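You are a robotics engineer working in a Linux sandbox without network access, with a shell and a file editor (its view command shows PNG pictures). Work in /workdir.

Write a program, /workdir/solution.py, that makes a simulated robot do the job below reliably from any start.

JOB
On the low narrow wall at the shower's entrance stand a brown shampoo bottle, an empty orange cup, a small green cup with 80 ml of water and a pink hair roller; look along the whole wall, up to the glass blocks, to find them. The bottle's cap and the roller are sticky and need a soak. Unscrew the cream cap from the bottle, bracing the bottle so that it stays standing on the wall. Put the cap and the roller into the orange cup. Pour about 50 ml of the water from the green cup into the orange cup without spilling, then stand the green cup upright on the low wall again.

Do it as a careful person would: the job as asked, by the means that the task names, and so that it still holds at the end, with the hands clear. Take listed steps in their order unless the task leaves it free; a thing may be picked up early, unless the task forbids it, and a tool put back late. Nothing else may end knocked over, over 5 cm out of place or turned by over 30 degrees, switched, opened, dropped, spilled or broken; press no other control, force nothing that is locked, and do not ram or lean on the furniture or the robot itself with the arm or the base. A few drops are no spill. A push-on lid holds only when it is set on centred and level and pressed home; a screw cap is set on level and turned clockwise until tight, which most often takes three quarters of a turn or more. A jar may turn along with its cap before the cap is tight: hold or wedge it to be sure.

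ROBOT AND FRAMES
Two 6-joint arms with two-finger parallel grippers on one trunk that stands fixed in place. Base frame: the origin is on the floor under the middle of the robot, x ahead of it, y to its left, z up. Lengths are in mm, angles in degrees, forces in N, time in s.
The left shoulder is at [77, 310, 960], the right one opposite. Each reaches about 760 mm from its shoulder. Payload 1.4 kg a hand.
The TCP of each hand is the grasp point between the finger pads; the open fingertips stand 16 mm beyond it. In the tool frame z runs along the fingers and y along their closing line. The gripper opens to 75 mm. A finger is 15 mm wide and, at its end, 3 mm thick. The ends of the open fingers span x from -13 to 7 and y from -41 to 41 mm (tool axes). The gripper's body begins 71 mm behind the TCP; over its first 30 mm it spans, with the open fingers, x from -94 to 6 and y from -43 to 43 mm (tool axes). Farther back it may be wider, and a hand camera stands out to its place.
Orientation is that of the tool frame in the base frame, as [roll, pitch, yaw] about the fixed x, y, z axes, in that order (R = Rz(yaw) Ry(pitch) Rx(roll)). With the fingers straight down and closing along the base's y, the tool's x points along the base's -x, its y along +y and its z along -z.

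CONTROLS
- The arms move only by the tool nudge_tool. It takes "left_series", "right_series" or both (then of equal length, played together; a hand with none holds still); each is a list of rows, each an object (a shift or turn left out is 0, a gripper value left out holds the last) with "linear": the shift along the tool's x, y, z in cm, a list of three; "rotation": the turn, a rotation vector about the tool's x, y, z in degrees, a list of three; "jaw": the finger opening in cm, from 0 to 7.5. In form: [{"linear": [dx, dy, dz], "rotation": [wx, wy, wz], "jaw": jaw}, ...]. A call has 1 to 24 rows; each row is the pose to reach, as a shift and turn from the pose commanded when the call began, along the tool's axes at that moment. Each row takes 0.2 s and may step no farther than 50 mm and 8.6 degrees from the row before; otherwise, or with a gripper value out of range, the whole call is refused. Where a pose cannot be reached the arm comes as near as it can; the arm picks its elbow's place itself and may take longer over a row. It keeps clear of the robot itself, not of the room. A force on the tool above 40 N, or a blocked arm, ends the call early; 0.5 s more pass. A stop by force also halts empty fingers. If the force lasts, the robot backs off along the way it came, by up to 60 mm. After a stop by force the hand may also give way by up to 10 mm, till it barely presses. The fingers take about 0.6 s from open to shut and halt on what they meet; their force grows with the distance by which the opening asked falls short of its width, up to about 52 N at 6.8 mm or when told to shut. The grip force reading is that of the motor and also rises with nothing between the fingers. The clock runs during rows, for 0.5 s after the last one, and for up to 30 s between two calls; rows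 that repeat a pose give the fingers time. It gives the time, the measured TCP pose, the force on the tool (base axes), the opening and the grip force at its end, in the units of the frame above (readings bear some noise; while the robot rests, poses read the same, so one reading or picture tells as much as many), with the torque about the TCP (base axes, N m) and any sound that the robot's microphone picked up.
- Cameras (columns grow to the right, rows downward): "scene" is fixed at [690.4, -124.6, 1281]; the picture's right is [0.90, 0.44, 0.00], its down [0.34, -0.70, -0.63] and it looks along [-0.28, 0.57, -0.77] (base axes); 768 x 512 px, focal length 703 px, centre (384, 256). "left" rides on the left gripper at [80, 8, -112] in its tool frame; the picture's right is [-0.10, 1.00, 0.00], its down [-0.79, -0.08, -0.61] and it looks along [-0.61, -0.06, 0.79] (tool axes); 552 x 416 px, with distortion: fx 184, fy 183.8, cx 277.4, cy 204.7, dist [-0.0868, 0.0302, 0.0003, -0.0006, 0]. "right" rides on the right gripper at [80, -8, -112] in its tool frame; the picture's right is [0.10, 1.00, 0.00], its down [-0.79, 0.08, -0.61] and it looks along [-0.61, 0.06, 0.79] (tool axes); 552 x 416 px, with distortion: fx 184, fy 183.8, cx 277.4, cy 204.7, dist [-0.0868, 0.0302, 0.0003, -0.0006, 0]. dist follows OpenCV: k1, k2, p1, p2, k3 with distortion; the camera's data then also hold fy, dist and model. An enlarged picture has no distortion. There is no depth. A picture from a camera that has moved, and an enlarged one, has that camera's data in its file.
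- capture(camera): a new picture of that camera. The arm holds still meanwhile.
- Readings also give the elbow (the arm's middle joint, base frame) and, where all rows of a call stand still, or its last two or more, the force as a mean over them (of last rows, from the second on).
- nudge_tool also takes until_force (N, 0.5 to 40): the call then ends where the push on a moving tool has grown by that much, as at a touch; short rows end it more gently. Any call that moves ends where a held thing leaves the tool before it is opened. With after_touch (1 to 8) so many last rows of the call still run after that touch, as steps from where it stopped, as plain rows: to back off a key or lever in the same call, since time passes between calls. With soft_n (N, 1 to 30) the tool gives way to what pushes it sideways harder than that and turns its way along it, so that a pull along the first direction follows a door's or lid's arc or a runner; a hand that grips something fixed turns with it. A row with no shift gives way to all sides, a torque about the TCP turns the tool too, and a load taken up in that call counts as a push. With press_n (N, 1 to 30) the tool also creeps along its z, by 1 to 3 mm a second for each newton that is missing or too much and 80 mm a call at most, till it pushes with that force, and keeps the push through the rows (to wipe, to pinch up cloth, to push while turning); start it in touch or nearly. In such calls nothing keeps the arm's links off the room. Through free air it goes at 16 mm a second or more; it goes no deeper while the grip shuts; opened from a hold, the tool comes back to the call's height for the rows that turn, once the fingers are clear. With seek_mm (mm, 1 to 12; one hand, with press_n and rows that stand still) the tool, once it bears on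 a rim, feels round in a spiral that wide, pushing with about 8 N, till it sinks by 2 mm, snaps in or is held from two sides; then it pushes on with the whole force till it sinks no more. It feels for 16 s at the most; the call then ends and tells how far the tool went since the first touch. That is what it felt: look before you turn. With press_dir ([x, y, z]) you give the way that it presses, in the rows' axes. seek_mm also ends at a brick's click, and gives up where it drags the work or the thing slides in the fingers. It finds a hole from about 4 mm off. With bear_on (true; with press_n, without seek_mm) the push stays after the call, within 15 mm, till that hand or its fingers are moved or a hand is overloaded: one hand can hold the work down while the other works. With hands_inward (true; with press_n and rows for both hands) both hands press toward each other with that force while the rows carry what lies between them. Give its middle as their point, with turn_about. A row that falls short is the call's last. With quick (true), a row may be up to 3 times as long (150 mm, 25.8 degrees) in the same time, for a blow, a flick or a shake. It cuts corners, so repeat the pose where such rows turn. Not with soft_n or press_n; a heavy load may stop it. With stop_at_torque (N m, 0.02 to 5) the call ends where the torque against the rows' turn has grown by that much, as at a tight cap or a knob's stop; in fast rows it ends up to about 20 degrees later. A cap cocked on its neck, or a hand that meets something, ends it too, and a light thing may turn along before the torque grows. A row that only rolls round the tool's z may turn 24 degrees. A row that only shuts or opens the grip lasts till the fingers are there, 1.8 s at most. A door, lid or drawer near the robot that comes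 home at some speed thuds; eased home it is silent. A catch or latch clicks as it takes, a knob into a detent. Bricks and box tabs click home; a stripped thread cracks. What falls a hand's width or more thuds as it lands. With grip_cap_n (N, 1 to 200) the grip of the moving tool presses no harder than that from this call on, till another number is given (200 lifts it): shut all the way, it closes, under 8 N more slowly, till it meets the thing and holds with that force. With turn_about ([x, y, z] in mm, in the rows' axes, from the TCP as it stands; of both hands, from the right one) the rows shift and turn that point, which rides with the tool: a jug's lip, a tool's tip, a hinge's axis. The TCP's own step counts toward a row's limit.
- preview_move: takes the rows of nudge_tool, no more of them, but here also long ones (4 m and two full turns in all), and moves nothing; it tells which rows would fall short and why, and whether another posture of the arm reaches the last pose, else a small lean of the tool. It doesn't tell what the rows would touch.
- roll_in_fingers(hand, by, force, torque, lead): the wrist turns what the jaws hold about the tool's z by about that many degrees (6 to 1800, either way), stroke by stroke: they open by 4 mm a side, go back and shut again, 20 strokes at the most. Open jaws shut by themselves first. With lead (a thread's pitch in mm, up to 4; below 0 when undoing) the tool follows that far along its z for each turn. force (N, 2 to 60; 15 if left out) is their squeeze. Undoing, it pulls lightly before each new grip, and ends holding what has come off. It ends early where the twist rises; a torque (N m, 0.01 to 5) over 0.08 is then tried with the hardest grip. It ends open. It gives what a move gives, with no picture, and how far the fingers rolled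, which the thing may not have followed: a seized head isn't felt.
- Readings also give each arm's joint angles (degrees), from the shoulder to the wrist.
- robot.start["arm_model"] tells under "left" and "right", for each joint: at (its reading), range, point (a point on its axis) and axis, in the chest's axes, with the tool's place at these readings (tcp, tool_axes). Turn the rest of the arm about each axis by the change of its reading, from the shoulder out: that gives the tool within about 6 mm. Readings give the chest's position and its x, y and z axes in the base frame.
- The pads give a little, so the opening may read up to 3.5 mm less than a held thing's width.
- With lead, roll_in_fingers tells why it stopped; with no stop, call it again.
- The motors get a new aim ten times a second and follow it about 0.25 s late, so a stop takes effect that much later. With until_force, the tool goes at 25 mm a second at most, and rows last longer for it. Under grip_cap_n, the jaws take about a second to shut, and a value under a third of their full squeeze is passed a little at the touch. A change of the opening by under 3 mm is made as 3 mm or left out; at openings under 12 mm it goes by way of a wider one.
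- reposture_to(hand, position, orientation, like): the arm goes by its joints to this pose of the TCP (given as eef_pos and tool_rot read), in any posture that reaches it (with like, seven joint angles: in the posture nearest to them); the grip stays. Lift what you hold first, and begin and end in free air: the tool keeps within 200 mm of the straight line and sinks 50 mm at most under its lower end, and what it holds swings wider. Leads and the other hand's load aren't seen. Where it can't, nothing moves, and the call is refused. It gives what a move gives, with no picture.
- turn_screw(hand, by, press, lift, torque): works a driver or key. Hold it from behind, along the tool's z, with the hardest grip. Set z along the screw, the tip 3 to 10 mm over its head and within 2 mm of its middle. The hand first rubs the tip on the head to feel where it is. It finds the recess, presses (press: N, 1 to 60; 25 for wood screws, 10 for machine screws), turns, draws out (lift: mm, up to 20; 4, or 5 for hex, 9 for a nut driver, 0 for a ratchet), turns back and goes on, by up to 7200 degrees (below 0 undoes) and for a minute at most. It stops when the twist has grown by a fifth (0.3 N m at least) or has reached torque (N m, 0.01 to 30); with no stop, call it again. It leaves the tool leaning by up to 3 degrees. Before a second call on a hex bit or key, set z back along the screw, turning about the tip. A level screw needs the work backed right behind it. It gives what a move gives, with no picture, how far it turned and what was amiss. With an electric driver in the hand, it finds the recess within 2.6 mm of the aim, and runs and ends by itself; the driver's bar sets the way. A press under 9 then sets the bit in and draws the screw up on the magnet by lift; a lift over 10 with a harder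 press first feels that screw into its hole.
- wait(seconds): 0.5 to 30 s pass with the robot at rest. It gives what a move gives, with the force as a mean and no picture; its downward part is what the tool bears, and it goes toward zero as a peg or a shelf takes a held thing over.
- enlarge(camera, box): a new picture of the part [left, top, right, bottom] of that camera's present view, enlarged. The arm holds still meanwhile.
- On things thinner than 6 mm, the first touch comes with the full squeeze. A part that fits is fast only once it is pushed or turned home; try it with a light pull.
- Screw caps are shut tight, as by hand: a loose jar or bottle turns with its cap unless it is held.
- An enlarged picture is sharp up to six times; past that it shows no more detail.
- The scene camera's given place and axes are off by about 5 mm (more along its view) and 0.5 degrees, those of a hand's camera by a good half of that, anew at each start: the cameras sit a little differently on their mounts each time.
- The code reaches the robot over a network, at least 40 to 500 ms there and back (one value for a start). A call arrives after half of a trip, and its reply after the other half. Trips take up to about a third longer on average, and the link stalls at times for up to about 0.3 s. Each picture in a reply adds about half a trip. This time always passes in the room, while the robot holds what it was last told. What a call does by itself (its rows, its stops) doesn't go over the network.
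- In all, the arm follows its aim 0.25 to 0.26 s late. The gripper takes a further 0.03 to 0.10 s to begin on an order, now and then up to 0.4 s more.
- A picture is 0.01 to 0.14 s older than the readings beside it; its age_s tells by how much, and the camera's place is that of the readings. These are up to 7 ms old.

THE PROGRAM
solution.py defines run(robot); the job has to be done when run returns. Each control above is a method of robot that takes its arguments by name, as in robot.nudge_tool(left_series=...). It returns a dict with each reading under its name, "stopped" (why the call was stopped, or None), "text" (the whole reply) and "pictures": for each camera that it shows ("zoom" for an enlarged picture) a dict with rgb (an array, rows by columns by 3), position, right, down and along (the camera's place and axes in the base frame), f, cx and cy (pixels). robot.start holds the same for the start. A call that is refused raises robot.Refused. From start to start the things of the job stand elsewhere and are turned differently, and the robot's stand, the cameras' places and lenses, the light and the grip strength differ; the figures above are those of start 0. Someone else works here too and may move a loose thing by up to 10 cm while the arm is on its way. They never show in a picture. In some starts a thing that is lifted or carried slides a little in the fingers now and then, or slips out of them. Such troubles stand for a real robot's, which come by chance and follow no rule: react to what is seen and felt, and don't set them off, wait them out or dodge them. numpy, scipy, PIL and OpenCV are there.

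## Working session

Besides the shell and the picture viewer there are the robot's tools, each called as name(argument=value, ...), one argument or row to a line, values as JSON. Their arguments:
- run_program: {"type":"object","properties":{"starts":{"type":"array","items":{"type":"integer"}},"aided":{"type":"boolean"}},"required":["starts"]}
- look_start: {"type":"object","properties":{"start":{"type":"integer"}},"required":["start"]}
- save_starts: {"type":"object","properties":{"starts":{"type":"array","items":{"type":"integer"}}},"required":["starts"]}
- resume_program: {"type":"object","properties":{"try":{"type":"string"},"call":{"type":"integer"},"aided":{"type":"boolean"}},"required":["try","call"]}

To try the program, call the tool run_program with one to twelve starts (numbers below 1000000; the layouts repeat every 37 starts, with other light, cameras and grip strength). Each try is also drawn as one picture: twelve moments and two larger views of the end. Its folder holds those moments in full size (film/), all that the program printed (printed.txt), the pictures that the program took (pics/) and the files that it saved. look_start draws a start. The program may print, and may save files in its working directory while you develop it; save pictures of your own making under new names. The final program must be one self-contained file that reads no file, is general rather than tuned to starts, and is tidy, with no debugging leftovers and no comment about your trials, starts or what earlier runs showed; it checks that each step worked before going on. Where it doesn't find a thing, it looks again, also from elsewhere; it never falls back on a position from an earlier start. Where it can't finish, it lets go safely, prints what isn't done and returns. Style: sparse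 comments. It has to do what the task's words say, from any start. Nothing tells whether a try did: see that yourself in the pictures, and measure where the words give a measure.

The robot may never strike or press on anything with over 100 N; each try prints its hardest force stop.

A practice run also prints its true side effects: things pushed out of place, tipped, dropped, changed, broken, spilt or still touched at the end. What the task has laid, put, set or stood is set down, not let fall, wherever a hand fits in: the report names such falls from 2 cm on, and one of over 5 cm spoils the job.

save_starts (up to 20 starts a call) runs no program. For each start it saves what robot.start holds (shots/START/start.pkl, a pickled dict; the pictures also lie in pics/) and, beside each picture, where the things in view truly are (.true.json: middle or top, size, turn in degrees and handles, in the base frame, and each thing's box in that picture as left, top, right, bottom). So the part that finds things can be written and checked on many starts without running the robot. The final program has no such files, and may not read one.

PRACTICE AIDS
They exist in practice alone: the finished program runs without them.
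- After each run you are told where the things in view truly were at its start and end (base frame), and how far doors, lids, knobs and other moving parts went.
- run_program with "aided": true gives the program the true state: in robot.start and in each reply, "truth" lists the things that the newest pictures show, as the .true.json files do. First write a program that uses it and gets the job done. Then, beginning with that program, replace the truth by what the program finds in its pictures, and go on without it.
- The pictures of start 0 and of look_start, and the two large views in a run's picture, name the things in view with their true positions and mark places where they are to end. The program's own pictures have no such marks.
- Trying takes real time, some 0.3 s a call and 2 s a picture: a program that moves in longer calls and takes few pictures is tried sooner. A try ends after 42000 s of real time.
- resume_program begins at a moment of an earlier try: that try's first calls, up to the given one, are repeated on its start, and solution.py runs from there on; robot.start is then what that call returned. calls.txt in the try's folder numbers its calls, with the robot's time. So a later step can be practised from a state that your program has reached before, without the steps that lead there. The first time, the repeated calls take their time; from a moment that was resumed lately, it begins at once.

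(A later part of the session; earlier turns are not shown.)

View /tmp/a.png

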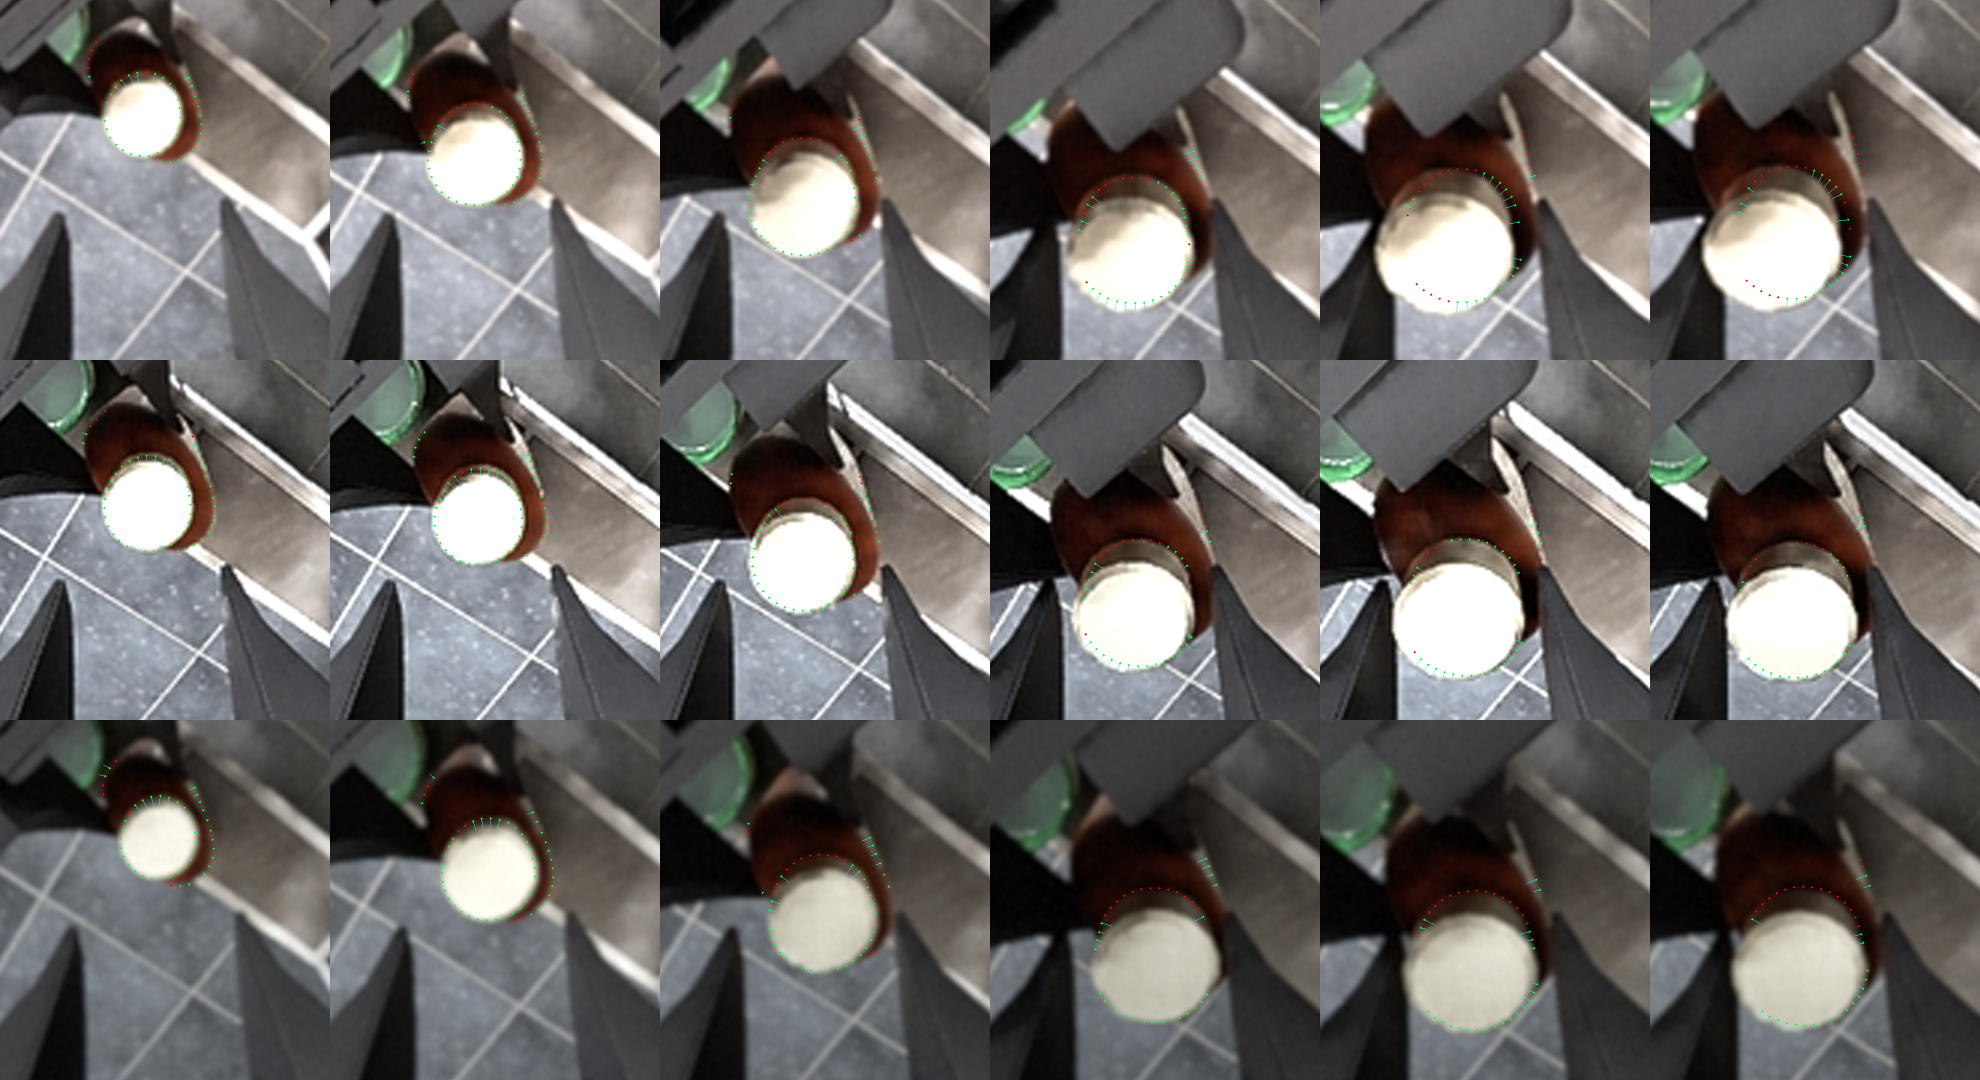

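```bash
cd /workdir; ls; ls dev dev/old; cmp solution.py dev/old/v10/solution.py && echo same; wc -l solution.py dev/*.py
```

```text
__pycache__
ana.py
dev
mont.py
pics
runs
shots
solution.py
start0
dev:
arm.py
base.py
blob.py
cases.py
e1.py
e10.py
e11.py
e12.py
e13.py
e14.py
e15.py
e16.py
e17.py
e18.py
e19.py
e2.py
e20.py
e21.py
e22.py
e3.py
e4.py
e5.py
e6.py
e7.py
e8.py
e9.py
ed.py
exp.txt
fit.py
flex.pkl
geo.py
job.py
kin.py
mk.sh
mock.py
old
ovl.py
pic.py
plan.py
pours.py
pours2.py
replay.py
room.py
rp.py
s295.pkl
self3.pkl
self5.pkl
shapefit.py
sheet.py
spy.py
t1.py
t10.py
t11.py
t12.py
t2.py
t3.py
t33.py
t4.py
t5.py
t6.py
t7.py
t8.py
t9.py
t_108.py
t_222.py
t_260.py
t_265.py
t_276.py
t_282.py
t_295.py
t_all.py
t_arms.py
t_ax.py
t_br.py
t_cap.py
t_cap2.py
t_cap3.py
t_ck.py
t_cups.py
t_dbg.py
t_edge.py
t_elb.py
t_ext.py
t_fall.py
t_find.py
t_flex.py
t_flex2.py
t_fric.py
t_hand.py
t_held.py
t_held2.py
t_hi.py
t_hs.py
t_k.py
t_lay.py
t_miss.py
t_mock1.py
t_pose.py
t_press.py
t_pw.py
t_reach.py
t_reach2.py
t_rect.py
t_rel.py
t_rim.py
t_self.py
t_self2.py
t_self3.py
t_self4.py
t_tip.py
t_tip2.py
t_top.py
t_veto.py
t_wall.py
t_wall2.py
t_wall3.py
t_wall4.py
t_wall5.py
t_wall6.py
t_wall7.py
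t_wall8.py
t_wall9.py
t_water.py
t_water2.py
t_wf.py
t_wh.py
t_ws.py
v0.py
vis.py
x1.py
x2.py
xs.py

dev/old:
fit.py
geo.py
job1.py
kin.py
plan1.py
v1
v10
v2
v3
v4
v5
v6
v7
v8
v9
vis.py
same
  2123 solution.py
   443 dev/arm.py
    61 dev/base.py
     1 dev/blob.py
     1 dev/cases.py
    30 dev/e1.py
    30 dev/e10.py
    13 dev/e11.py
    17 dev/e12.py
    23 dev/e13.py
    21 dev/e14.py
    12 dev/e15.py
    39 dev/e16.py
    24 dev/e17.py
    21 dev/e18.py
     9 dev/e19.py
    21 dev/e2.py
    17 dev/e20.py
    12 dev/e21.py
    33 dev/e22.py
    32 dev/e3.py
    66 dev/e4.py
    45 dev/e5.py
    24 dev/e6.py
    26 dev/e7.py
    14 dev/e8.py
    26 dev/e9.py
     9 dev/ed.py
   188 dev/fit.py
    81 dev/geo.py
   515 dev/job.py
   134 dev/kin.py
    17 dev/mock.py
    18 dev/ovl.py
     9 dev/pic.py
   416 dev/plan.py
    19 dev/pours.py
    17 dev/pours2.py
    17 dev/replay.py
   105 dev/room.py
    28 dev/rp.py
    40 dev/shapefit.py
    10 dev/sheet.py
    81 dev/spy.py
    23 dev/t1.py
     9 dev/t10.py
    12 dev/t11.py
    10 dev/t12.py
     3 dev/t2.py
    18 dev/t3.py
    18 dev/t33.py
    21 dev/t4.py
    20 dev/t5.py
     4 dev/t6.py
    16 dev/t7.py
    20 dev/t8.py
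    39 dev/t9.py
    14 dev/t_108.py
    29 dev/t_222.py
    12 dev/t_260.py
    18 dev/t_265.py
    37 dev/t_276.py
    20 dev/t_282.py
    17 dev/t_295.py
    32 dev/t_all.py
    20 dev/t_arms.py
    12 dev/t_ax.py
     7 dev/t_br.py
    15 dev/t_cap.py
    21 dev/t_cap2.py
    25 dev/t_cap3.py
     5 dev/t_ck.py
    15 dev/t_cups.py
    36 dev/t_dbg.py
    23 dev/t_edge.py
    34 dev/t_elb.py
    18 dev/t_ext.py
    12 dev/t_fall.py
    16 dev/t_find.py
    39 dev/t_flex.py
    32 dev/t_flex2.py
    22 dev/t_fric.py
    28 dev/t_hand.py
    24 dev/t_held.py
    19 dev/t_held2.py
    20 dev/t_hi.py
    36 dev/t_hs.py
    15 dev/t_k.py
    15 dev/t_lay.py
    22 dev/t_miss.py
    17 dev/t_mock1.py
    13 dev/t_pose.py
    29 dev/t_press.py
    16 dev/t_pw.py
    10 dev/t_reach.py
    11 dev/t_reach2.py
    11 dev/t_rect.py
    22 dev/t_rel.py
    15 dev/t_rim.py
    23 dev/t_self.py
    16 dev/t_self2.py
    22 dev/t_self3.py
    22 dev/t_self4.py
    19 dev/t_tip.py
    29 dev/t_tip2.py
    14 dev/t_top.py
    25 dev/t_veto.py
    24 dev/t_wall.py
    25 dev/t_wall2.py
    19 dev/t_wall3.py
    19 dev/t_wall4.py
    27 dev/t_wall5.py
    36 dev/t_wall6.py
    22 dev/t_wall7.py
    29 dev/t_wall8.py
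    18 dev/t_wall9.py
    15 dev/t_water.py
    12 dev/t_water2.py
    12 dev/t_wf.py
    34 dev/t_wh.py
    11 dev/t_ws.py
    54 dev/v0.py
   227 dev/vis.py
    15 dev/x1.py
    32 dev/x2.py
     2 dev/xs.py
  6758 total
```

```bash
cd /workdir/dev; cat job.py | sed -n 1,300p
```

```text
PULL, THREAD = 4.0, 3.0
PORTION = 50.0


class Job:
    def __init__(self, robot):
        self.robot, self.room = robot, Room(robot)
        self.arms = self.left, self.right = [Arm(robot, self.room, side) for side in ("left", "right")]
        self.homes, self.full, self.upset, self.missed = {}, None, False, set()

    def other(self, arm):
        return self.right if arm is self.left else self.left

    def highest_first(self):
        return sorted(self.arms, key=lambda arm: -arm.place()[0][2])

    def park(self, arm, beside=None):
        """Take an arm away from the wall, the scene camera's sight of it, and the other arm at the angles beside."""
        def gaps(q):
            with supposing(self.other(arm), q=self.other(arm).q if beside is None else beside):
                return arm.clearance(q, thin=4)

        if arm.parked and (beside is None or gaps(arm.q) > 30):
            return
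        outward = 1 if arm is self.left else -1
        swing, reach, height, pitch, roll = grid(
            np.arange(-50, 41, 15), (170, 220, 270), (880, 950, 1020), (90, 60), (-60, 0, 60)).T
        p = np.c_[arm.chain.base[:2] + reach[:, None] * aim(outward * swing, 0)[:, :2, 2], height]
        goals = arm.solve(p, aim(outward * swing, pitch, roll))
        good = (arm.ease(goals) > 5) & (self.room.local(p)[:, 0] < WALL_END - 60)
        goals, swing = goals[good], swing[good]
        X, radii = arm.cloud(goals, thin=6)
        wall = self.room.spot(*grid(np.arange(-250, 250, 30), [0], (0, 100, 190)).T)
        sight = cKDTree(np.linspace(wall, self.room.eye.p, 30).reshape(-1, 3)).query(X)[0] - radii
        work = box_distance(self.room.local(X), (-330, -110, 0), (WALL_END, 110, 420)) - radii
        gap = np.minimum(arm.clearance(goals, thin=4), gaps(goals))
        arm.travel(goals, 3 * np.minimum(gap, 55) + np.minimum(sight.min(1), 60) + np.minimum(work.min(1), 80)
                   + np.minimum(swing, 0) - np.abs(goals - arm.q).sum(1) / 20)
        arm.parked = True

    def park_both(self):
        for arm in self.highest_first():
            self.park(arm)

    def view_from_above(self, arm, u, unlike=()):
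        """Bring the hand's camera over that part of the wall, in a posture unlike the given ones."""
        self.park(self.other(arm))
        target = self.room.spot(u, 0, 60)
        along, across, height, heading, pitch, roll = grid(
            (-60, 0, 60), (0, 50), (250, 290), (-40, -20, 0, 20, 40), (50, 70, 90), (-50, 0, 50)).T
        R = aim(bearing(target - arm.chain.base) + heading, pitch, roll)
        p = self.room.spot(u + along, across, height)
        goals = arm.solve(p, R)
        sight = unit(target - p - R @ CAMERA)[:, None] @ R @ [-0.2, 0, 0.98]
        good = (arm.ease(goals) > 6) & (sight[:, 0] > 0.85)
        goals, sight = goals[good], sight[good, 0]
        marks = np.minimum(arm.clearance(goals, thin=4) - 2 * arm.vagueness(), 30) + 100 * sight
        for q in unlike:
            marks += np.minimum(np.abs(goals - q).sum(1), 150) / 8
        arm.travel(goals, marks)

    def peer_into(self, name, slant):
        """Close views into a cup from the hands' cameras, that many degrees off its axis."""
        heading, pitch, height = grid(HEADINGS, np.array([88, 100, 110]) - slant, (260, 300)).T
        eye = self.room.things[name].p + height[:, None] * (UP - np.tan(np.radians(slant)) * aim(heading, 0)[..., 2])
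        R = aim(heading, pitch)
        for arm in sorted(self.arms, key=lambda arm: arm.parked):
            goals = arm.solve(eye - R @ CAMERA, R)
            self.park(self.other(arm))
            goals = goals[arm.ease(goals) > 3]
            gaps = arm.clearance(goals, thin=2) if len(goals) else np.zeros(0)
            if (gaps > 12).any():
                arm.travel(goals[gaps > 12], (np.minimum(gaps, 30) - np.abs(goals - arm.q).sum(1) / 8)[gaps > 12])
                yield arm.closeup(surface(self.room.things[name]))

    def get_bearings(self, arm):
        """Let an arm find out how it sits, by looking at the things from a few postures."""
        places = sorted(map(self.room.along, self.room.things.values()),
                        key=lambda u: np.linalg.norm(self.room.spot(u) - arm.chain.base))
        postures = []
        for u in np.resize(np.minimum(places[:2], 60), 4):
            self.view_from_above(arm, u, postures)
            postures.append(arm.q)
            arm.calibrate()
            matches = arm.look()[1]
            if len(postures) > 1 and sum(map(sound, matches.values())) > 1:
                return
        raise Trouble(f"the {arm.side} hand's camera does not make out the things")

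    def make_out_wall(self):
        """Where the scene camera shows the wall only faintly, look at it with the hands' cameras."""
        room = self.room
        for u, arm in itertools.product((0, -60, 60), self.arms):
            if room.wall_score < PLAIN_SIGHT:
                with contextlib.suppress(NoWay):
                    self.view_from_above(arm, u)
                    room.place_wall(arm.look()[0], bearing(room.R[:, 0]), list(room.things.values()))
        if room.wall_score < PLAIN_SIGHT / 2:
            raise Trouble("the wall's edges do not show")
        room.wall_doubt = 0

    def survey(self, names):
        """Look with the scene camera. Where someone has moved a thing, its home moves with it."""
        before, seen, moved = dict(self.room.things), self.room.survey(names), []
        for name in sorted(seen & before.keys()):
            old, new = before[name], self.room.things[name]
            distance = np.linalg.norm(new.p - old.p)
            moved += [name] if distance > 8 else []
            if distance > 20 and name in self.homes:
                self.homes[name] = self.homes[name].moved(self.homes[name].p + new.p - old.p,
                                                          bearing(new.R[:, 0]) - bearing(old.R[:, 0]))
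        return seen, moved

    def watch(self):
        seen, moved = self.survey(list(self.room.things))
        if moved:
            raise Trouble(f"moved: {', '.join(moved)}")
        return seen

    def look_at(self, arm, name):
        """Look with a hand's camera. A thing that should show and doesn't has to be found anew first."""
        match = arm.look()[1][name]
        if not sound(match) and match.total > 40 and name not in self.missed and name not in self.watch():
            self.missed.add(name)
            raise Trouble(f"the {name} does not show where it was")

    def look_for(self, arm, names):
        """Look with a hand's camera, also for things that don't show where they were; returns those that are seen."""
        view, matches = arm.look()
        seen = {name for name, match in matches.items() if sound(match)}
        for name in sorted(set(names) - seen):
            thing = self.room.search(view, name)
            if thing:
                self.room.things[name] = thing
                seen.add(name)
        return seen

    def find(self, names):
        """Make sure where things stand: by the scene camera, and failing that by the hands' cameras."""
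        self.park_both()
        missing = set(names) - self.survey(names)[0]
        for u, arm in itertools.product((60, -60, 130, -170), self.arms):
            if missing and not arm.held and np.linalg.norm((self.room.spot(u) - arm.chain.base)[:2]) < 650:
                try:
                    self.view_from_above(arm, u)
                except NoWay:
                    continue
                missing -= self.look_for(arm, missing)
        if missing:
            raise Trouble(f"not found: {', '.join(missing)}")

    def stand_off(self, arm, p, R, height=205):
        """Angles for waiting over a pose, if may be with the whole hand above the tallest thing."""
        goals = arm.solve(p + np.arange(0, 200, 15)[:, None] * UP, np.tile(R, (14, 1, 1)))
        goals = goals[:max(1, np.argmin(np.r_[arm.ease(goals) > 1, False]))]
        lowest = self.room.local(arm.cloud(goals, thin=4)[0])[..., 2].min(1)
        return goals[np.argmax(np.minimum(lowest, height) + 3 * np.minimum(arm.clearance(goals, thin=2), 25))]

    def reach(self, arm, name, offset, R, opening, steepen=0.0):
        """Bring the open fingers round a thing, with their grasp point at that offset from its foot."""
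        planned = self.room.things[name].p
        goal = lambda back: backed(self.room.things[name].p + offset, R, back, steepen)
        arm.jaw(opening)
        arm.travel(self.stand_off(arm, *goal(55)))
        self.watch()
        arm.look()
        arm.travel(arm.solve(*goal(55)), pace=18)
        self.watch()
        for back in 55, 25, 0:
            arm.way_out = opening, 55 - back, steepen
            arm.line(*goal(back), within=1.5 if back else 1)
            self.look_at(arm, name)
            if np.linalg.norm(self.room.things[name].p - planned) > 9:
                raise Trouble(f"the {name} is not where it was")
        arm.line(*goal(0), within=1)
        arm.empty_droop = np.clip(arm.droop, -FRICTION, FRICTION)
        if arm.pressing() > 1:
            arm.relax()

    def let_go(self, arm, opening):
        arm.held, arm.load = None, 0.0
        arm.jaw(opening)
        arm.droop = np.zeros(6)

    def withdraw(self, arm):
        """Open the fingers and draw them back the way they came."""
        opening, depth, steepen = arm.way_out
        arm.relax()
        self.let_go(arm, opening)
        path = arm.straight(arm.place(), backed(*arm.place(), depth, steepen))
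        path = path[:max(2, np.argmin(np.r_[arm.ease(path) > -2, False]))]
        if not arm.allowed(path):
            self.park(self.other(arm))
        arm.way_out = None
        arm.follow(path, 10)

    def pick(self, name, grasp):
        arm, grip, heading, pitch = grasp
        self.park(self.other(arm), arm.solve(self.room.things[name].p + grip.height * UP, aim(heading, pitch)))
        self.reach(arm, name, grip.height * UP, aim(heading, pitch), grip.opening)
        if abs(arm.jaw(0, grip.force) - grip.width + 1) > 5:
            raise Trouble(f"the fingers did not close on the {name} as they should")
        arm.held, arm.load, arm.width = self.room.things.pop(name).into(*arm.place()), grip.mass, arm.opening
        arm.held.p[1] = 0
        self.room.sighted.pop(name, None)
        arm.rise(HOVER, pace=3, within=1.5)
        arm.look()

    def put_down(self, arm):
        """Note the held thing as standing on the wall right under where it is."""
        thing = arm.held.out_of(*arm.place())
        self.room.things[thing.name] = Thing(thing.name, np.r_[thing.p[:2], WALL_HEIGHT],
                                             turn(bearing(thing.R[:, 0]) * UP), thing.parts)
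        arm.held = None
        return thing.name

    def set_down(self, arm, foot, R):
        """Stand the held thing on the wall from just above, and draw the hand back."""
        try:
            for _ in range(2):
                arm.look()
                arm.line(*arm.upright_at(foot + HOVER * UP, R), pace=8, within=1.5)
            arm.line(*arm.upright_at(foot + 2 * UP, R), pace=3, within=1.5)
            arm.line(*arm.upright_at(foot - 2 * UP, R), pace=3)
        except Landed:
            if not arm.over_wall():
                raise
        name = self.put_down(arm)
        self.withdraw(arm)
        match = arm.look()[1][name]
        if name not in self.room.survey([name]) and not sound(match):
            raise Trouble(f"the {name} does not show where it was set down")

    def stand(self, arm, near, R):
        """Carry the held thing to a free part of the wall and set it down."""
        marks, feet, turns = plan_stand(arm, near, R, arm.way_out[0])
        k = arm.travel(arm.solve(feet + 20 * UP - turns @ arm.held.p, turns), marks, pace=12)
        self.watch()
        self.set_down(arm, feet[k], turns[k])

    def shift(self, shifts):
        for _, grasp, goal, yaw, lift, turn_at in shifts:
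            arm = grasp.arm
            self.pick(goal.name, grasp)
            if lift > HOVER:
                arm.rise(lift - HOVER)
            way = (goal.p - arm.held.out_of(*arm.place()).p) * [1, 1, 0]
            arm.sweep(*shift_poses(arm.place(), way, yaw, turn_at), pace=10)
            self.set_down(arm, goal.p, aim(grasp.heading + yaw, grasp.pitch))

    def put_back(self, name):
        if astray(self.room.things[name], self.homes[name]):
            self.shift(plan_return(self.room, self.homes, name))

    def brace(self, holder, stance):
        bottle = self.room.things["bottle"]
        p, R = brace_pose(bottle, *stance)
        self.park(self.other(holder), holder.solve(p, R))
        self.reach(holder, "bottle", p - bottle.p, R, 62, STEEPEN)
        if not 30 < holder.jaw(0, 30) < 47:
            raise Trouble("the fingers did not close on the bottle's flat sides")
        order = holder.chain.inverse(*holder.order)
        push = next((force for force in (PRESS, 3.5, 2.5) if holder.ease(order + holder.give(force)) > 2.5), 1.5)
        holder.strain(holder.give(push))

    def comes_away(self, turner, holder):
        """Try the cap with a light pull, and if it yields, with as much again."""
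        height = lambda: turner.place()[0][2] - holder.place()[0][2]
        low, pull = height(), turner.give(-PULL)
        free_rise = turner.place(turner.q + pull)[0][2] - turner.place()[0][2]
        for pulls, share in (1, 0.25), (2, 0.8):
            turner.strain(pull)
            if height() - low < share * free_rise:
                turner.strain(-pulls * pull)
                return False
        return True

    def unscrew(self, turner, holder):
        """Turn the cap stroke by stroke till it comes away."""
        sweep, pitch, first = plan_stroke(turner, self.room.things["bottle"], 0.5)
        if sweep < 20:
            raise Trouble("there is no room to turn the cap")
        self.reach(turner, "bottle", CAP_GRIP * UP, aim(first, pitch), 44)
        for turned in range(sweep, 1100, sweep):
            if abs(turner.jaw(0, 40) - 30) > 4:
                raise Trouble("the fingers did not close on the cap")
            self.room.cap_tight, turner.width = False, turner.opening
            cap = Thing("cap", turner.place()[0] - (CAP_GRIP - CAP_FOOT) * UP).into(*turner.place())
            for part in np.array_split(np.arange(sweep // 5), sweep // 55 + 1):
                turner.sweep(*shift_poses(turner.place(), len(part) * THREAD / 72 * UP, 5 * len(part), (0, 1)), pace=20)
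            if self.comes_away(turner, holder) and turner.grips():
                turner.held, self.room.things["bottle"].parts = cap, SHAPES["bottle"][:1]
                return
            self.let_go(turner, 42)
            grasp = lambda: self.room.things["bottle"].p + (CAP_GRIP + THREAD * min(turned / 360, 1)) * UP
            turner.sweep(np.tile(grasp(), (13, 1)), aim(first + np.linspace(sweep, 0, 13), pitch), pace=25)
            turner.look()
            turner.line(grasp(), aim(first, pitch), within=1.2)
        raise Trouble("the cap does not come off")
```

```bash
cd /workdir/dev; cat arm.py
```

```text
WHOLE_PICTURE = [0, 0, 552, 416]
TABLE = ((-75, -422, 797), (160, 422, 857))
CAMERA = np.array([80.0, 0, -112])
HELD_LEEWAY = np.array([1, 0.25, 1, 0.4, 1, 0.4])
FRICTION = np.array([0.2, 0.7, 0.3, 0.3, 0.3, 0.25])
SOFTNESS = np.array([0.72, 0.72, 0.72, 5.5, 5.5, 5.5])

# What sets an arm off its readings: joint offsets, sag per N m, the shoulder's shift and its tilt.
FLAWS = np.r_[np.zeros(6), 0, 0.04, 0.04, 0.48, 1.3, 0, np.zeros(3), 0, -0.97, 0]
SPREAD = np.r_[2.4, 0.9, 0.9, 2.5, 1.3, 1.4, 0, 0.05, 0.05, 0.1, 0.5, 0, 12, 7, 3, 0.25, 0.3, 0]
DRIFT = np.r_[0, 0, 0, 0.12, 0.12, 0.12, np.zeros(6), 0.6, 0.6, 0.6, np.zeros(3)]
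USUAL_TORQUES = np.array([0, 11, 3, 0.5, 0, 0])


def difference(pose, other):
    return np.r_[pose[0] - other[0], turn_of(pose[1] @ other[1].T)]


def carried(points, p, R):
    return points @ np.swapaxes(R, -1, -2) + p[..., None, :]


def nearest(X, points, radius):
    """Distances to the nearest of some balls; infinite where they are too far to matter."""
    return cKDTree(points).query(X, distance_upper_bound=radius + 80)[0] - radius


def chained(stops):
    return np.vstack([np.linspace(a, b, int(np.abs(b - a).max() / 1.5) + 2) for a, b in itertools.pairwise(stops)])


def explore(start, goal, free, low, high):
    """A path of angles, found by growing random trees from both ends till they meet; or None."""
    chance, trees = np.random.default_rng(0), ([[start]], [[goal]])
    for count in range(250):
        target = np.clip(start + chance.random() * (goal - start) + chance.normal(size=6) * 35, low, high)
        branches = []
        for tree in trees[::1 if count % 2 else -1]:
            branch = min(tree, key=lambda stops: np.abs(stops[-1] - target).sum())
            path = chained([branch[-1], target])
            steps = np.argmin(np.r_[free(path), False])
            target = path[max(steps - 1, 0)]
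            branches.append(branch + [target])
            if steps > 2:
                tree.append(branches[-1])
        if steps == len(path):
            first, second = branches[::1 if count % 2 else -1]
            stops = list(chained(first + second[-2::-1])[:-1]) + [goal]
            for _ in range(40):
                i, j = sorted(chance.integers(len(stops), size=2))
                cut = chained([stops[i], stops[j]])
                if j > i + 2 and free(cut).all():
                    stops[i:j + 1] = cut
            return np.array(stops)
    return None


class Arm:
    """An arm that learns from its camera where it truly is. q are its angles as read; poses are true ones."""

    def __init__(self, robot, room, side):
        self.robot, self.room, self.side = robot, room, side
        self.chain = Chain(robot.start["arm_model"][side], np.array(robot.start["chest position"]))
        self.flaws, self.doubt = FLAWS.copy(), np.diag(SPREAD ** 2)
        self.mount, self.droop, self.empty_droop, self.slack = np.zeros(3), np.zeros(6), np.zeros(6), 0.0
        self.held, self.held_match, self.mount_match = None, None, 0.6
        self.load, self.width, self.way_out, self.parked = 0.0, 0.0, None, False
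        self.read(robot.start)
        self.order, self.trail, self.adrift = self.chain.forward(self.q)[:2], self.q[None], False
        room.arms.append(self)

    def read(self, reply):
        R = Rotation.from_euler("xyz", reply[self.side + "_tool_rot"], degrees=True).as_matrix()
        self.q = self.chain.inverse(np.array(reply[self.side + "_eef_pos"]), R)
        self.opening, self.joints = reply[self.side + "_opening"], reply[self.side + "_joint angles"]

    def bend(self, q, flaws):
        return flaws[:6] + flaws[6:12] * (self.chain.torques(q, self.load) - USUAL_TORQUES) - self.slack * np.eye(6)[0]

    def place(self, q=None, flaws=None):
        q, flaws = self.q if q is None else q, self.flaws if flaws is None else flaws
        p, R = self.chain.forward(q + self.bend(q, flaws))[:2]
        tilt = turn(flaws[15:])
        return (p - self.chain.base) @ tilt.T + self.chain.base + flaws[12:15], tilt @ R

    def solve(self, p, R):
        tilt = turn(self.flaws[15:])
        q = self.chain.inverse((p - self.chain.base - self.flaws[12:15]) @ tilt + self.chain.base, tilt.T @ R)
        return q - self.bend(q - self.bend(q, self.flaws), self.flaws)

    def slopes(self, pose_of):
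        pose, steps = pose_of(self.flaws), np.eye(len(FLAWS)) / 100
        return np.column_stack([difference(pose_of(self.flaws + step), pose) * 100 for step in steps])

    def vagueness(self):
        """How far the hand may be from where it is thought to be (mm)."""
        A = self.slopes(lambda flaws: self.place(flaws=flaws))[:3]
        return np.sqrt(np.trace(A @ self.doubt @ A.T))

    def learn(self, pose_of, seen, noise):
        before = self.flaws
        for _ in range(3):
            A = self.slopes(pose_of)
            gain = self.doubt @ A.T @ np.linalg.inv(A @ self.doubt @ A.T + noise)
            self.flaws = before + gain @ (difference(seen, pose_of(self.flaws)) + A @ (self.flaws - before))
        self.doubt = self.doubt - gain @ A @ self.doubt

    def picture(self, box=WHOLE_PICTURE):
        """The hand camera's view, placed in the tool frame."""
        view = View(self.robot.enlarge(camera=self.side, box=box)["pictures"]["zoom"])
        p, R = self.chain.forward(self.q)[:2]
        view.p, view.R = (view.p - p) @ R + self.mount, R.T @ view.R
        return view

    def closeup(self, points):
        """An enlarged view of the points, placed in the room."""
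        whole = self.look()[0]
        view, (p, R) = self.picture(whole.frame(points)), self.place()
        for solid in hand_solids(self.opening):
            view.paint(view.free, solid, 0, 5)
        view.p, view.R = p + R @ view.p, R @ view.R
        return view

    def calibrate(self):
        """Find how the camera sits on its mount from where the open fingertips show."""
        view = self.picture([180, 130, 375, 277])
        view.paint(view.free, grid((-94, 6.5), (-70, 70), (-90, -37)), 0)
        fingers = Thing("fingers", np.zeros(3), parts=finger_outlines(self.opening))
        (match,), _ = fit(view, [fingers], [[4, 4, 4, 0, 0, 0]], reaches=(8, 6, 4, 3, 2, 2))
        if match.share > self.mount_match:
            self.mount, self.mount_match = self.mount - fingers.p, match.share

    def check_held(self, view):
        """See how the held thing lies in the fingers, where it may have slid, and mask it."""
        held, down, tries = self.held, -self.place()[1][2], []
        for slide, leeway in (0, 2), (2, 8), (9, 8), (16, 8), (-9, 8):
            thing, match = refit(view, held.moved(held.p + slide * down), leeway * HELD_LEEWAY, rim=True)
            tries.append((match.hits - leeway - abs(slide) / 5, thing, match))
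        _, thing, self.held_match = max(tries, key=lambda tried: tried[0])
        if sound(self.held_match):
            self.held = thing
        for _, solid in self.held.solids():
            view.paint(view.free, solid, 0, 5)

    def look(self):
        """Correct the arm's model and the things' places by a picture; returns it and the things' matches."""
        view, room = self.picture(), self.room
        if self.held:
            self.check_held(view)
        for solid in hand_solids(self.opening):
            view.paint(view.free, solid, 0, 5)
        offset, axes = view.p, view.R

        def camera(flaws):
            p, R = self.place(flaws=flaws)
            return p + R @ offset, R @ axes

        def settle_view():
            view.p, view.R = camera(self.flaws)
            A = self.slopes(camera)
            return A @ self.doubt @ A.T

        self.doubt = self.doubt + np.diag(DRIFT ** 2)
        spread = settle_view()
        room.mask(view, [arm for arm in room.arms if arm is not self])
        lines = view.align(room.R, (4, 2, 1, 0.6, 0.4) if np.trace(spread[3:, 3:]) > 1 else (1, 0.6, 0.4))
        noise = np.eye(6) * 1e6
        noise[3:, 3:] = np.linalg.inv(lines + 0.1 * np.eye(3)) + 0.02 * np.eye(3)
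        self.learn(camera, (view.p, view.R), noise)
        spread = settle_view()

        things = [thing.copy() for thing in room.things.values()]
        reach = np.sqrt(np.trace(spread[:3, :3]))
        if reach > 4:
            shifts = grid(*[np.linspace(-2.2 * reach, 2.2 * reach, 13)] * 3)
            score = sum(resemblance(view, thing.name, thing.p - shifts) for thing in things)
            view.p = view.p + shifts[np.argmax(score - 0.01 * (shifts ** 2).sum(1) / reach ** 2)]
        for reaches in (12, 8, 5, 3, 2), (3, 2, 2):
            if things:
                matches, noise = fit(view, things, [standing(thing, 2) for thing in things], room.things.values(),
                                     4 * spread, reaches)
                things = [thing for thing, match in zip(things, matches) if sound(match)]
        if things:
            self.learn(camera, (view.p, view.R), noise)
        settle_view()
        matches = {}
        for name, known in room.things.items():
            thing, matches[name] = refit(view, known, standing(known, 2), room.things.values(), (5, 3, 2, 2), rim=True)
            if sound(matches[name]) and matches[name].hits > 30:
                room.things[name] = thing
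        return view, matches

    def hand(self, opening, thin):
        return hand_points(5 * round((self.opening if opening is None else opening) / 5))[::thin]

    def cloud(self, q, opening=None, thin=1):
        """Centres and radii of balls that make up the hand, what it holds, and the links."""
        points = self.hand(opening, thin)
        if self.held:
            points = np.vstack([points, surface(self.held)[::thin]])
        centres, radii = self.chain.links(q + self.bend(q, self.flaws))
        centres = (centres - self.chain.base) @ turn(self.flaws[15:]).T + self.chain.base + self.flaws[12:15]
        return np.concatenate([carried(points, *self.place(q)), centres], -2), np.r_[np.zeros(len(points)), radii - 3]

    def as_read(self, q, opening=None, thin=1):
        """Points of the fingers and of the hand's body, and the links' balls, where the readings have them."""
        points = self.hand(opening, thin)
        X = carried(points, *self.chain.forward(q)[:2])
        return X[..., points[:, 2] > -62, :], X[..., points[:, 2] <= -62, :], *self.chain.links(q)

    def ease(self, q):
        """By how much the angles keep off the joints' ends (degrees) and the robot's own table (about as many)."""
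        centres, radii = self.chain.links(q)
        hand = carried(self.hand(75, 12), *self.chain.forward(q)[:2])
        table = np.minimum((box_distance(centres, *TABLE) - radii).min(-1), box_distance(hand, *TABLE).min(-1) - 16)
        return np.minimum(self.chain.leeway(q), (table - 2) / 2)

    def clearance(self, q, opening=None, thin=1, **spare):
        X, radii = self.cloud(q, opening, thin)
        gap = (self.room.distance(X, spare) - 1.2 * radii).min(-1)
        for arm in self.room.arms:
            if arm is not self:
                Y, reach = arm.cloud(arm.q)
                apart = np.minimum(nearest(X, Y[reach == 0], 3), nearest(X, Y[reach > 0], 39)) - radii
                gap = np.minimum.reduce([gap, apart.min(-1), self.berth(arm, q, opening, thin)])
        return gap

    def berth(self, other, q, opening, thin):
        """How far the robot's own guard is from halting the arms. It goes by the readings and lets fingers meet."""
        fingers, body, centres, radii = self.as_read(q, opening, thin)
        its_fingers, its_body, its_centres, _ = other.as_read(other.q)
        its_hand = np.vstack([its_fingers, its_body])
        gap = lambda X, hand: np.minimum(nearest(X, hand, 0), nearest(X, its_centres, 42))
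        gaps = gap(fingers, its_body), gap(body, its_hand), gap(centres, its_hand) - radii
        return np.concatenate(gaps, -1).min(-1) - self.room.guard

    def nudge(self, rows, **options):
        reply = self.robot.nudge_tool(**{self.side + "_series": rows}, **options)
        self.read(reply)
        self.parked, short = False, "out of reach" in reply["text"]
        if short:
            self.order, self.adrift = self.chain.forward(self.q + self.droop)[:2], True
            self.room.guard += 4 * ("other arm" in reply["text"])
        for arm in self.room.arms:
            arm.read(reply)
            if reply["stopped"]:
                arm.order, arm.droop, arm.adrift = arm.chain.forward(arm.q)[:2], np.zeros(6), False
        if reply["stopped"]:
            raise Blocked(f"the {self.side} arm was stopped: {reply['stopped']}")
        return not short

    def anchor(self):
        """Rows count from the commanded pose. Once a row has fallen short that is unknown, so set it outright."""
        p, R = self.order = self.chain.forward(self.q + self.droop)[:2]
        angles = Rotation.from_matrix(R).as_euler("xyz", degrees=True).tolist()
        with contextlib.suppress(self.robot.Refused):
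            reply = self.robot.reposture_to(hand=self.side, position=p.tolist(), orientation=angles, like=self.joints)
            self.read(reply)
            self.adrift = False

    def rows(self, orders):
        (p0, R0), (p, R) = self.order, self.chain.forward(orders)[:2]
        turns = turn_of(R0.T @ R)
        for before, after in itertools.pairwise(turns):
            if np.linalg.norm(after - before) > 180:
                after -= 360 * unit(after)
        shifts = (p - p0) @ R0 / 10
        return [{"linear": shift.tolist(), "rotation": vector.tolist()} for shift, vector in zip(shifts, turns)]

    def allowed(self, path):
        """Whether the robot would run the whole path of angles."""
        stops = path[np.unique(np.linspace(0, len(path) - 1, 24).astype(int))] + self.droop
        return "short" not in self.robot.preview_move(**{self.side + "_series": self.rows(stops)})["text"]

    def send(self, goals):
        """One call through the goals, with the orders leading each joint by what its friction takes."""
        if self.adrift:
            self.anchor()
        gap = self.chain.inverse(*self.order) - self.q
        lead = np.clip(gap - self.droop, -FRICTION, FRICTION)
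        self.droop, orders = gap - lead, []
        for step, goal in zip(np.diff(np.vstack([self.q, goals]), axis=0), goals):
            lead = np.clip(lead + 10 * step, -FRICTION, FRICTION)
            self.slack = np.clip(self.slack + step[0], -0.15, 0.15)
            orders.append(goal + lead + self.droop)
        leap = difference(self.chain.forward(orders[0]), self.order)
        if np.linalg.norm(leap[:3]) > 45 or np.linalg.norm(leap[3:]) > 8.4:
            self.command(np.linspace(self.q + gap, orders[0], 13)[1:])
        self.trail = np.vstack([self.chain.inverse(*self.order), orders])
        self.command(self.trail[1:])
        if self.held and not self.grips():
            raise Trouble(f"the {self.held.name} slipped from the fingers")
        if self.held and self.pressing() > 1:
            self.relax()
            raise Landed(f"the {self.held.name} has come down on something")

    def command(self, orders):
        if not self.nudge(self.rows(orders)):
            raise Trouble(f"the {self.side} arm fell short of its goal")
        self.order = self.chain.forward(orders[-1])[:2]

    def grips(self):
        return self.opening > self.width - 5

    def pressing(self):
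        """How hard (N) the hand bears down, told by how much farther the joints trail than their friction explains."""
        give, gap = self.give(1) / FRICTION, (self.chain.inverse(*self.order) - self.q) / FRICTION
        return (unit(give) @ gap - 3) / np.linalg.norm(give)

    def over_wall(self):
        """Whether the held thing is upright and at most a little over the wall's top."""
        thing = self.held.out_of(*self.place())
        _, across, height = self.room.local(thing.p)
        return thing.R[2, 2] > 0.97 and abs(across) < 30 and height < 30

    def follow(self, path, pace):
        """Run along a path of angles, by at most pace mm a row, starting and ending softly."""
        p, R = self.chain.forward(path)[:2]
        turns = np.linalg.norm(turn_of(R[1:] @ R[:-1].transpose(0, 2, 1)), axis=1)
        run = np.r_[0, np.cumsum(np.maximum(np.linalg.norm(np.diff(p, axis=0), axis=1), 5 * turns) / pace + 1e-6)]
        calls = int(run[-1] / 14) + 1
        t = np.linspace(0, 1, int(1.5 * run[-1] / calls) + 4)[1:]
        for k in range(calls):
            at = (k + t * t * (3 - 2 * t)) * run[-1] / calls
            goals = np.column_stack([np.interp(at, run, angles) for angles in path.T])
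            try:
                self.send(goals)
                miss = np.linalg.norm(self.place(goals[-1])[0] - self.place()[0])
                if miss > 22 or np.abs(goals[-1] - self.q).max() > 7:
                    raise Blocked(f"something holds the {self.side} arm back")
            except Blocked:
                self.back_off()
                raise

    def back_off(self):
        """Go back along the last call's way, unless what ended that call was the loss of the held thing."""
        if not self.held or self.grips():
            order = self.chain.inverse(*self.order)
            back = self.trail[np.abs(self.trail - order).sum(1).argmin()::-1][:20]
            with contextlib.suppress(Trouble):
                self.command(np.vstack([np.linspace(order, back[0], 5)[1:-1], back]))

    def straight(self, start, end, long_way=False):
        """Angles along the straight way between two poses."""
        twist = difference(end, start)
        if long_way:
            twist[3:] *= 1 - 360 / max(np.linalg.norm(twist[3:]), 1)
        t = np.linspace(0, 1, int(max(np.linalg.norm(twist[:3]), 3 * np.linalg.norm(twist[3:])) / 10) + 3)[:, None]
        return self.solve(start[0] + t * twist[:3],
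                          Rotation.from_rotvec(t * twist[3:], degrees=True).as_matrix() @ start[1])

    def sweep(self, places, turns, pace):
        self.follow(np.vstack([self.q, self.solve(places, turns)[1:]]), pace)

    def upright_at(self, foot, R):
        """The tool pose near R that has the held thing upright, with its foot there."""
        R = turn(np.degrees(np.cross(R @ self.held.R[:, 2], UP))) @ R
        return foot - R @ self.held.p, R

    def line(self, p, R, pace=10, within=None):
        """Go straight to a pose, and correct what is left till it is within so many mm."""
        self.follow(self.straight(self.place(), (p, R)), pace)
        for _ in range(4 if within else 0):
            miss = difference((p, R), self.place())
            if np.linalg.norm(miss[:3]) < within and np.linalg.norm(miss[3:]) < within:
                break
            self.send(np.tile(self.solve(p, R), (2, 1)))

    def rise(self, height, **options):
        p, R = self.place()
        self.line(p + height * UP, R, **options)

    def give(self, force, q=None):
        """By how much the soft joints give to a downward force (N) on the hand."""
        q = self.q if q is None else q
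        return SOFTNESS * (self.chain.torques(q, force / 9.81) - self.chain.torques(q, 0))

    def strain(self, angles):
        self.send(self.q + np.linspace(0.125, 1, 8)[:, None] * angles)

    def relax(self):
        """Neither press nor bear, so that the hand stays where it is when the fingers open."""
        if self.adrift:
            self.anchor()
        with contextlib.suppress(Trouble):
            self.command(np.linspace(self.chain.inverse(*self.order), self.q + self.empty_droop, 9)[1:])

    def keeps_upright(self):
        return self.held is not None and self.held.name not in ("cap", "roller")

    def ways(self, goal):
        """Plain paths to the goal: direct, or up, across and down. What the hand holds stays upright."""
        start, end = self.place(), self.place(goal)
        top = max(start[0][2], end[0][2])
        for inward, rise in itertools.product((0, 25, 50), (None, 0, 20, 45, 80, 130)):
            stops = [] if rise is None else [
                (np.r_[p[:2], top + rise] + inward * self.room.R[:, 1], R) for p, R in (start, end)]
            legs = list(itertools.pairwise([start, *stops, end]))
            if not self.keeps_upright():
                yield chained([self.q, *(self.solve(*stop) for stop in stops), goal])
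            for long_way in (False, True) if self.keeps_upright() else ():
                yield np.vstack([self.straight(*leg, long_way and i == len(legs) // 2) for i, leg in enumerate(legs)])

    def route(self, goal):
        ends = np.array([self.q, goal])
        near, eased = self.clearance(ends, thin=2), min(1, self.ease(ends).min() - 1)

        def free(path, margin):
            apart = np.abs(path[:, None] - ends).max(-1)
            good = self.ease(path) > eased
            if good.any():
                wanted = np.minimum(margin, (near - 3 + 0.6 * apart[good]).min(1))
                good[good] = self.clearance(path[good], thin=2) > wanted
            return good

        def options(margin):
            for path in self.ways(goal):
                if np.abs(np.diff(path, axis=0)).max() < 15 and all(free(path[k::4], margin).all() for k in (2, 0)):
                    yield path
            if not self.keeps_upright():
                yield explore(self.q, goal, lambda q: free(q, margin), self.chain.low, self.chain.high)

        margins = np.r_[18, 8, [1] * bool(self.held)] + self.vagueness()
        paths = (path for margin in margins for path in options(margin))
        return next((path for path in paths if path is not None and self.allowed(path)), None)

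    def travel(self, goals, marks=None, pace=28):
        """Go to a goal, or to the best of several that there is a clear way to; returns its index."""
        for k in [...] if marks is None else np.argsort(-marks)[:6]:
            path = self.route(goals[k])
            if path is not None:
                break
        else:
            raise NoWay(f"there is no clear way for the {self.side} arm")
        if not self.held:
            self.droop = np.zeros(6)
        self.follow(path, pace)
        self.doubt = self.doubt + np.diag(DRIFT ** 2) * min(4, np.abs(path[-1] - path[0]).sum() / 40)
        return k

    def jaw(self, opening, force=200):
        self.nudge([{"jaw": opening / 10}] * 3, grip_cap_n=force)
        return self.opening
```

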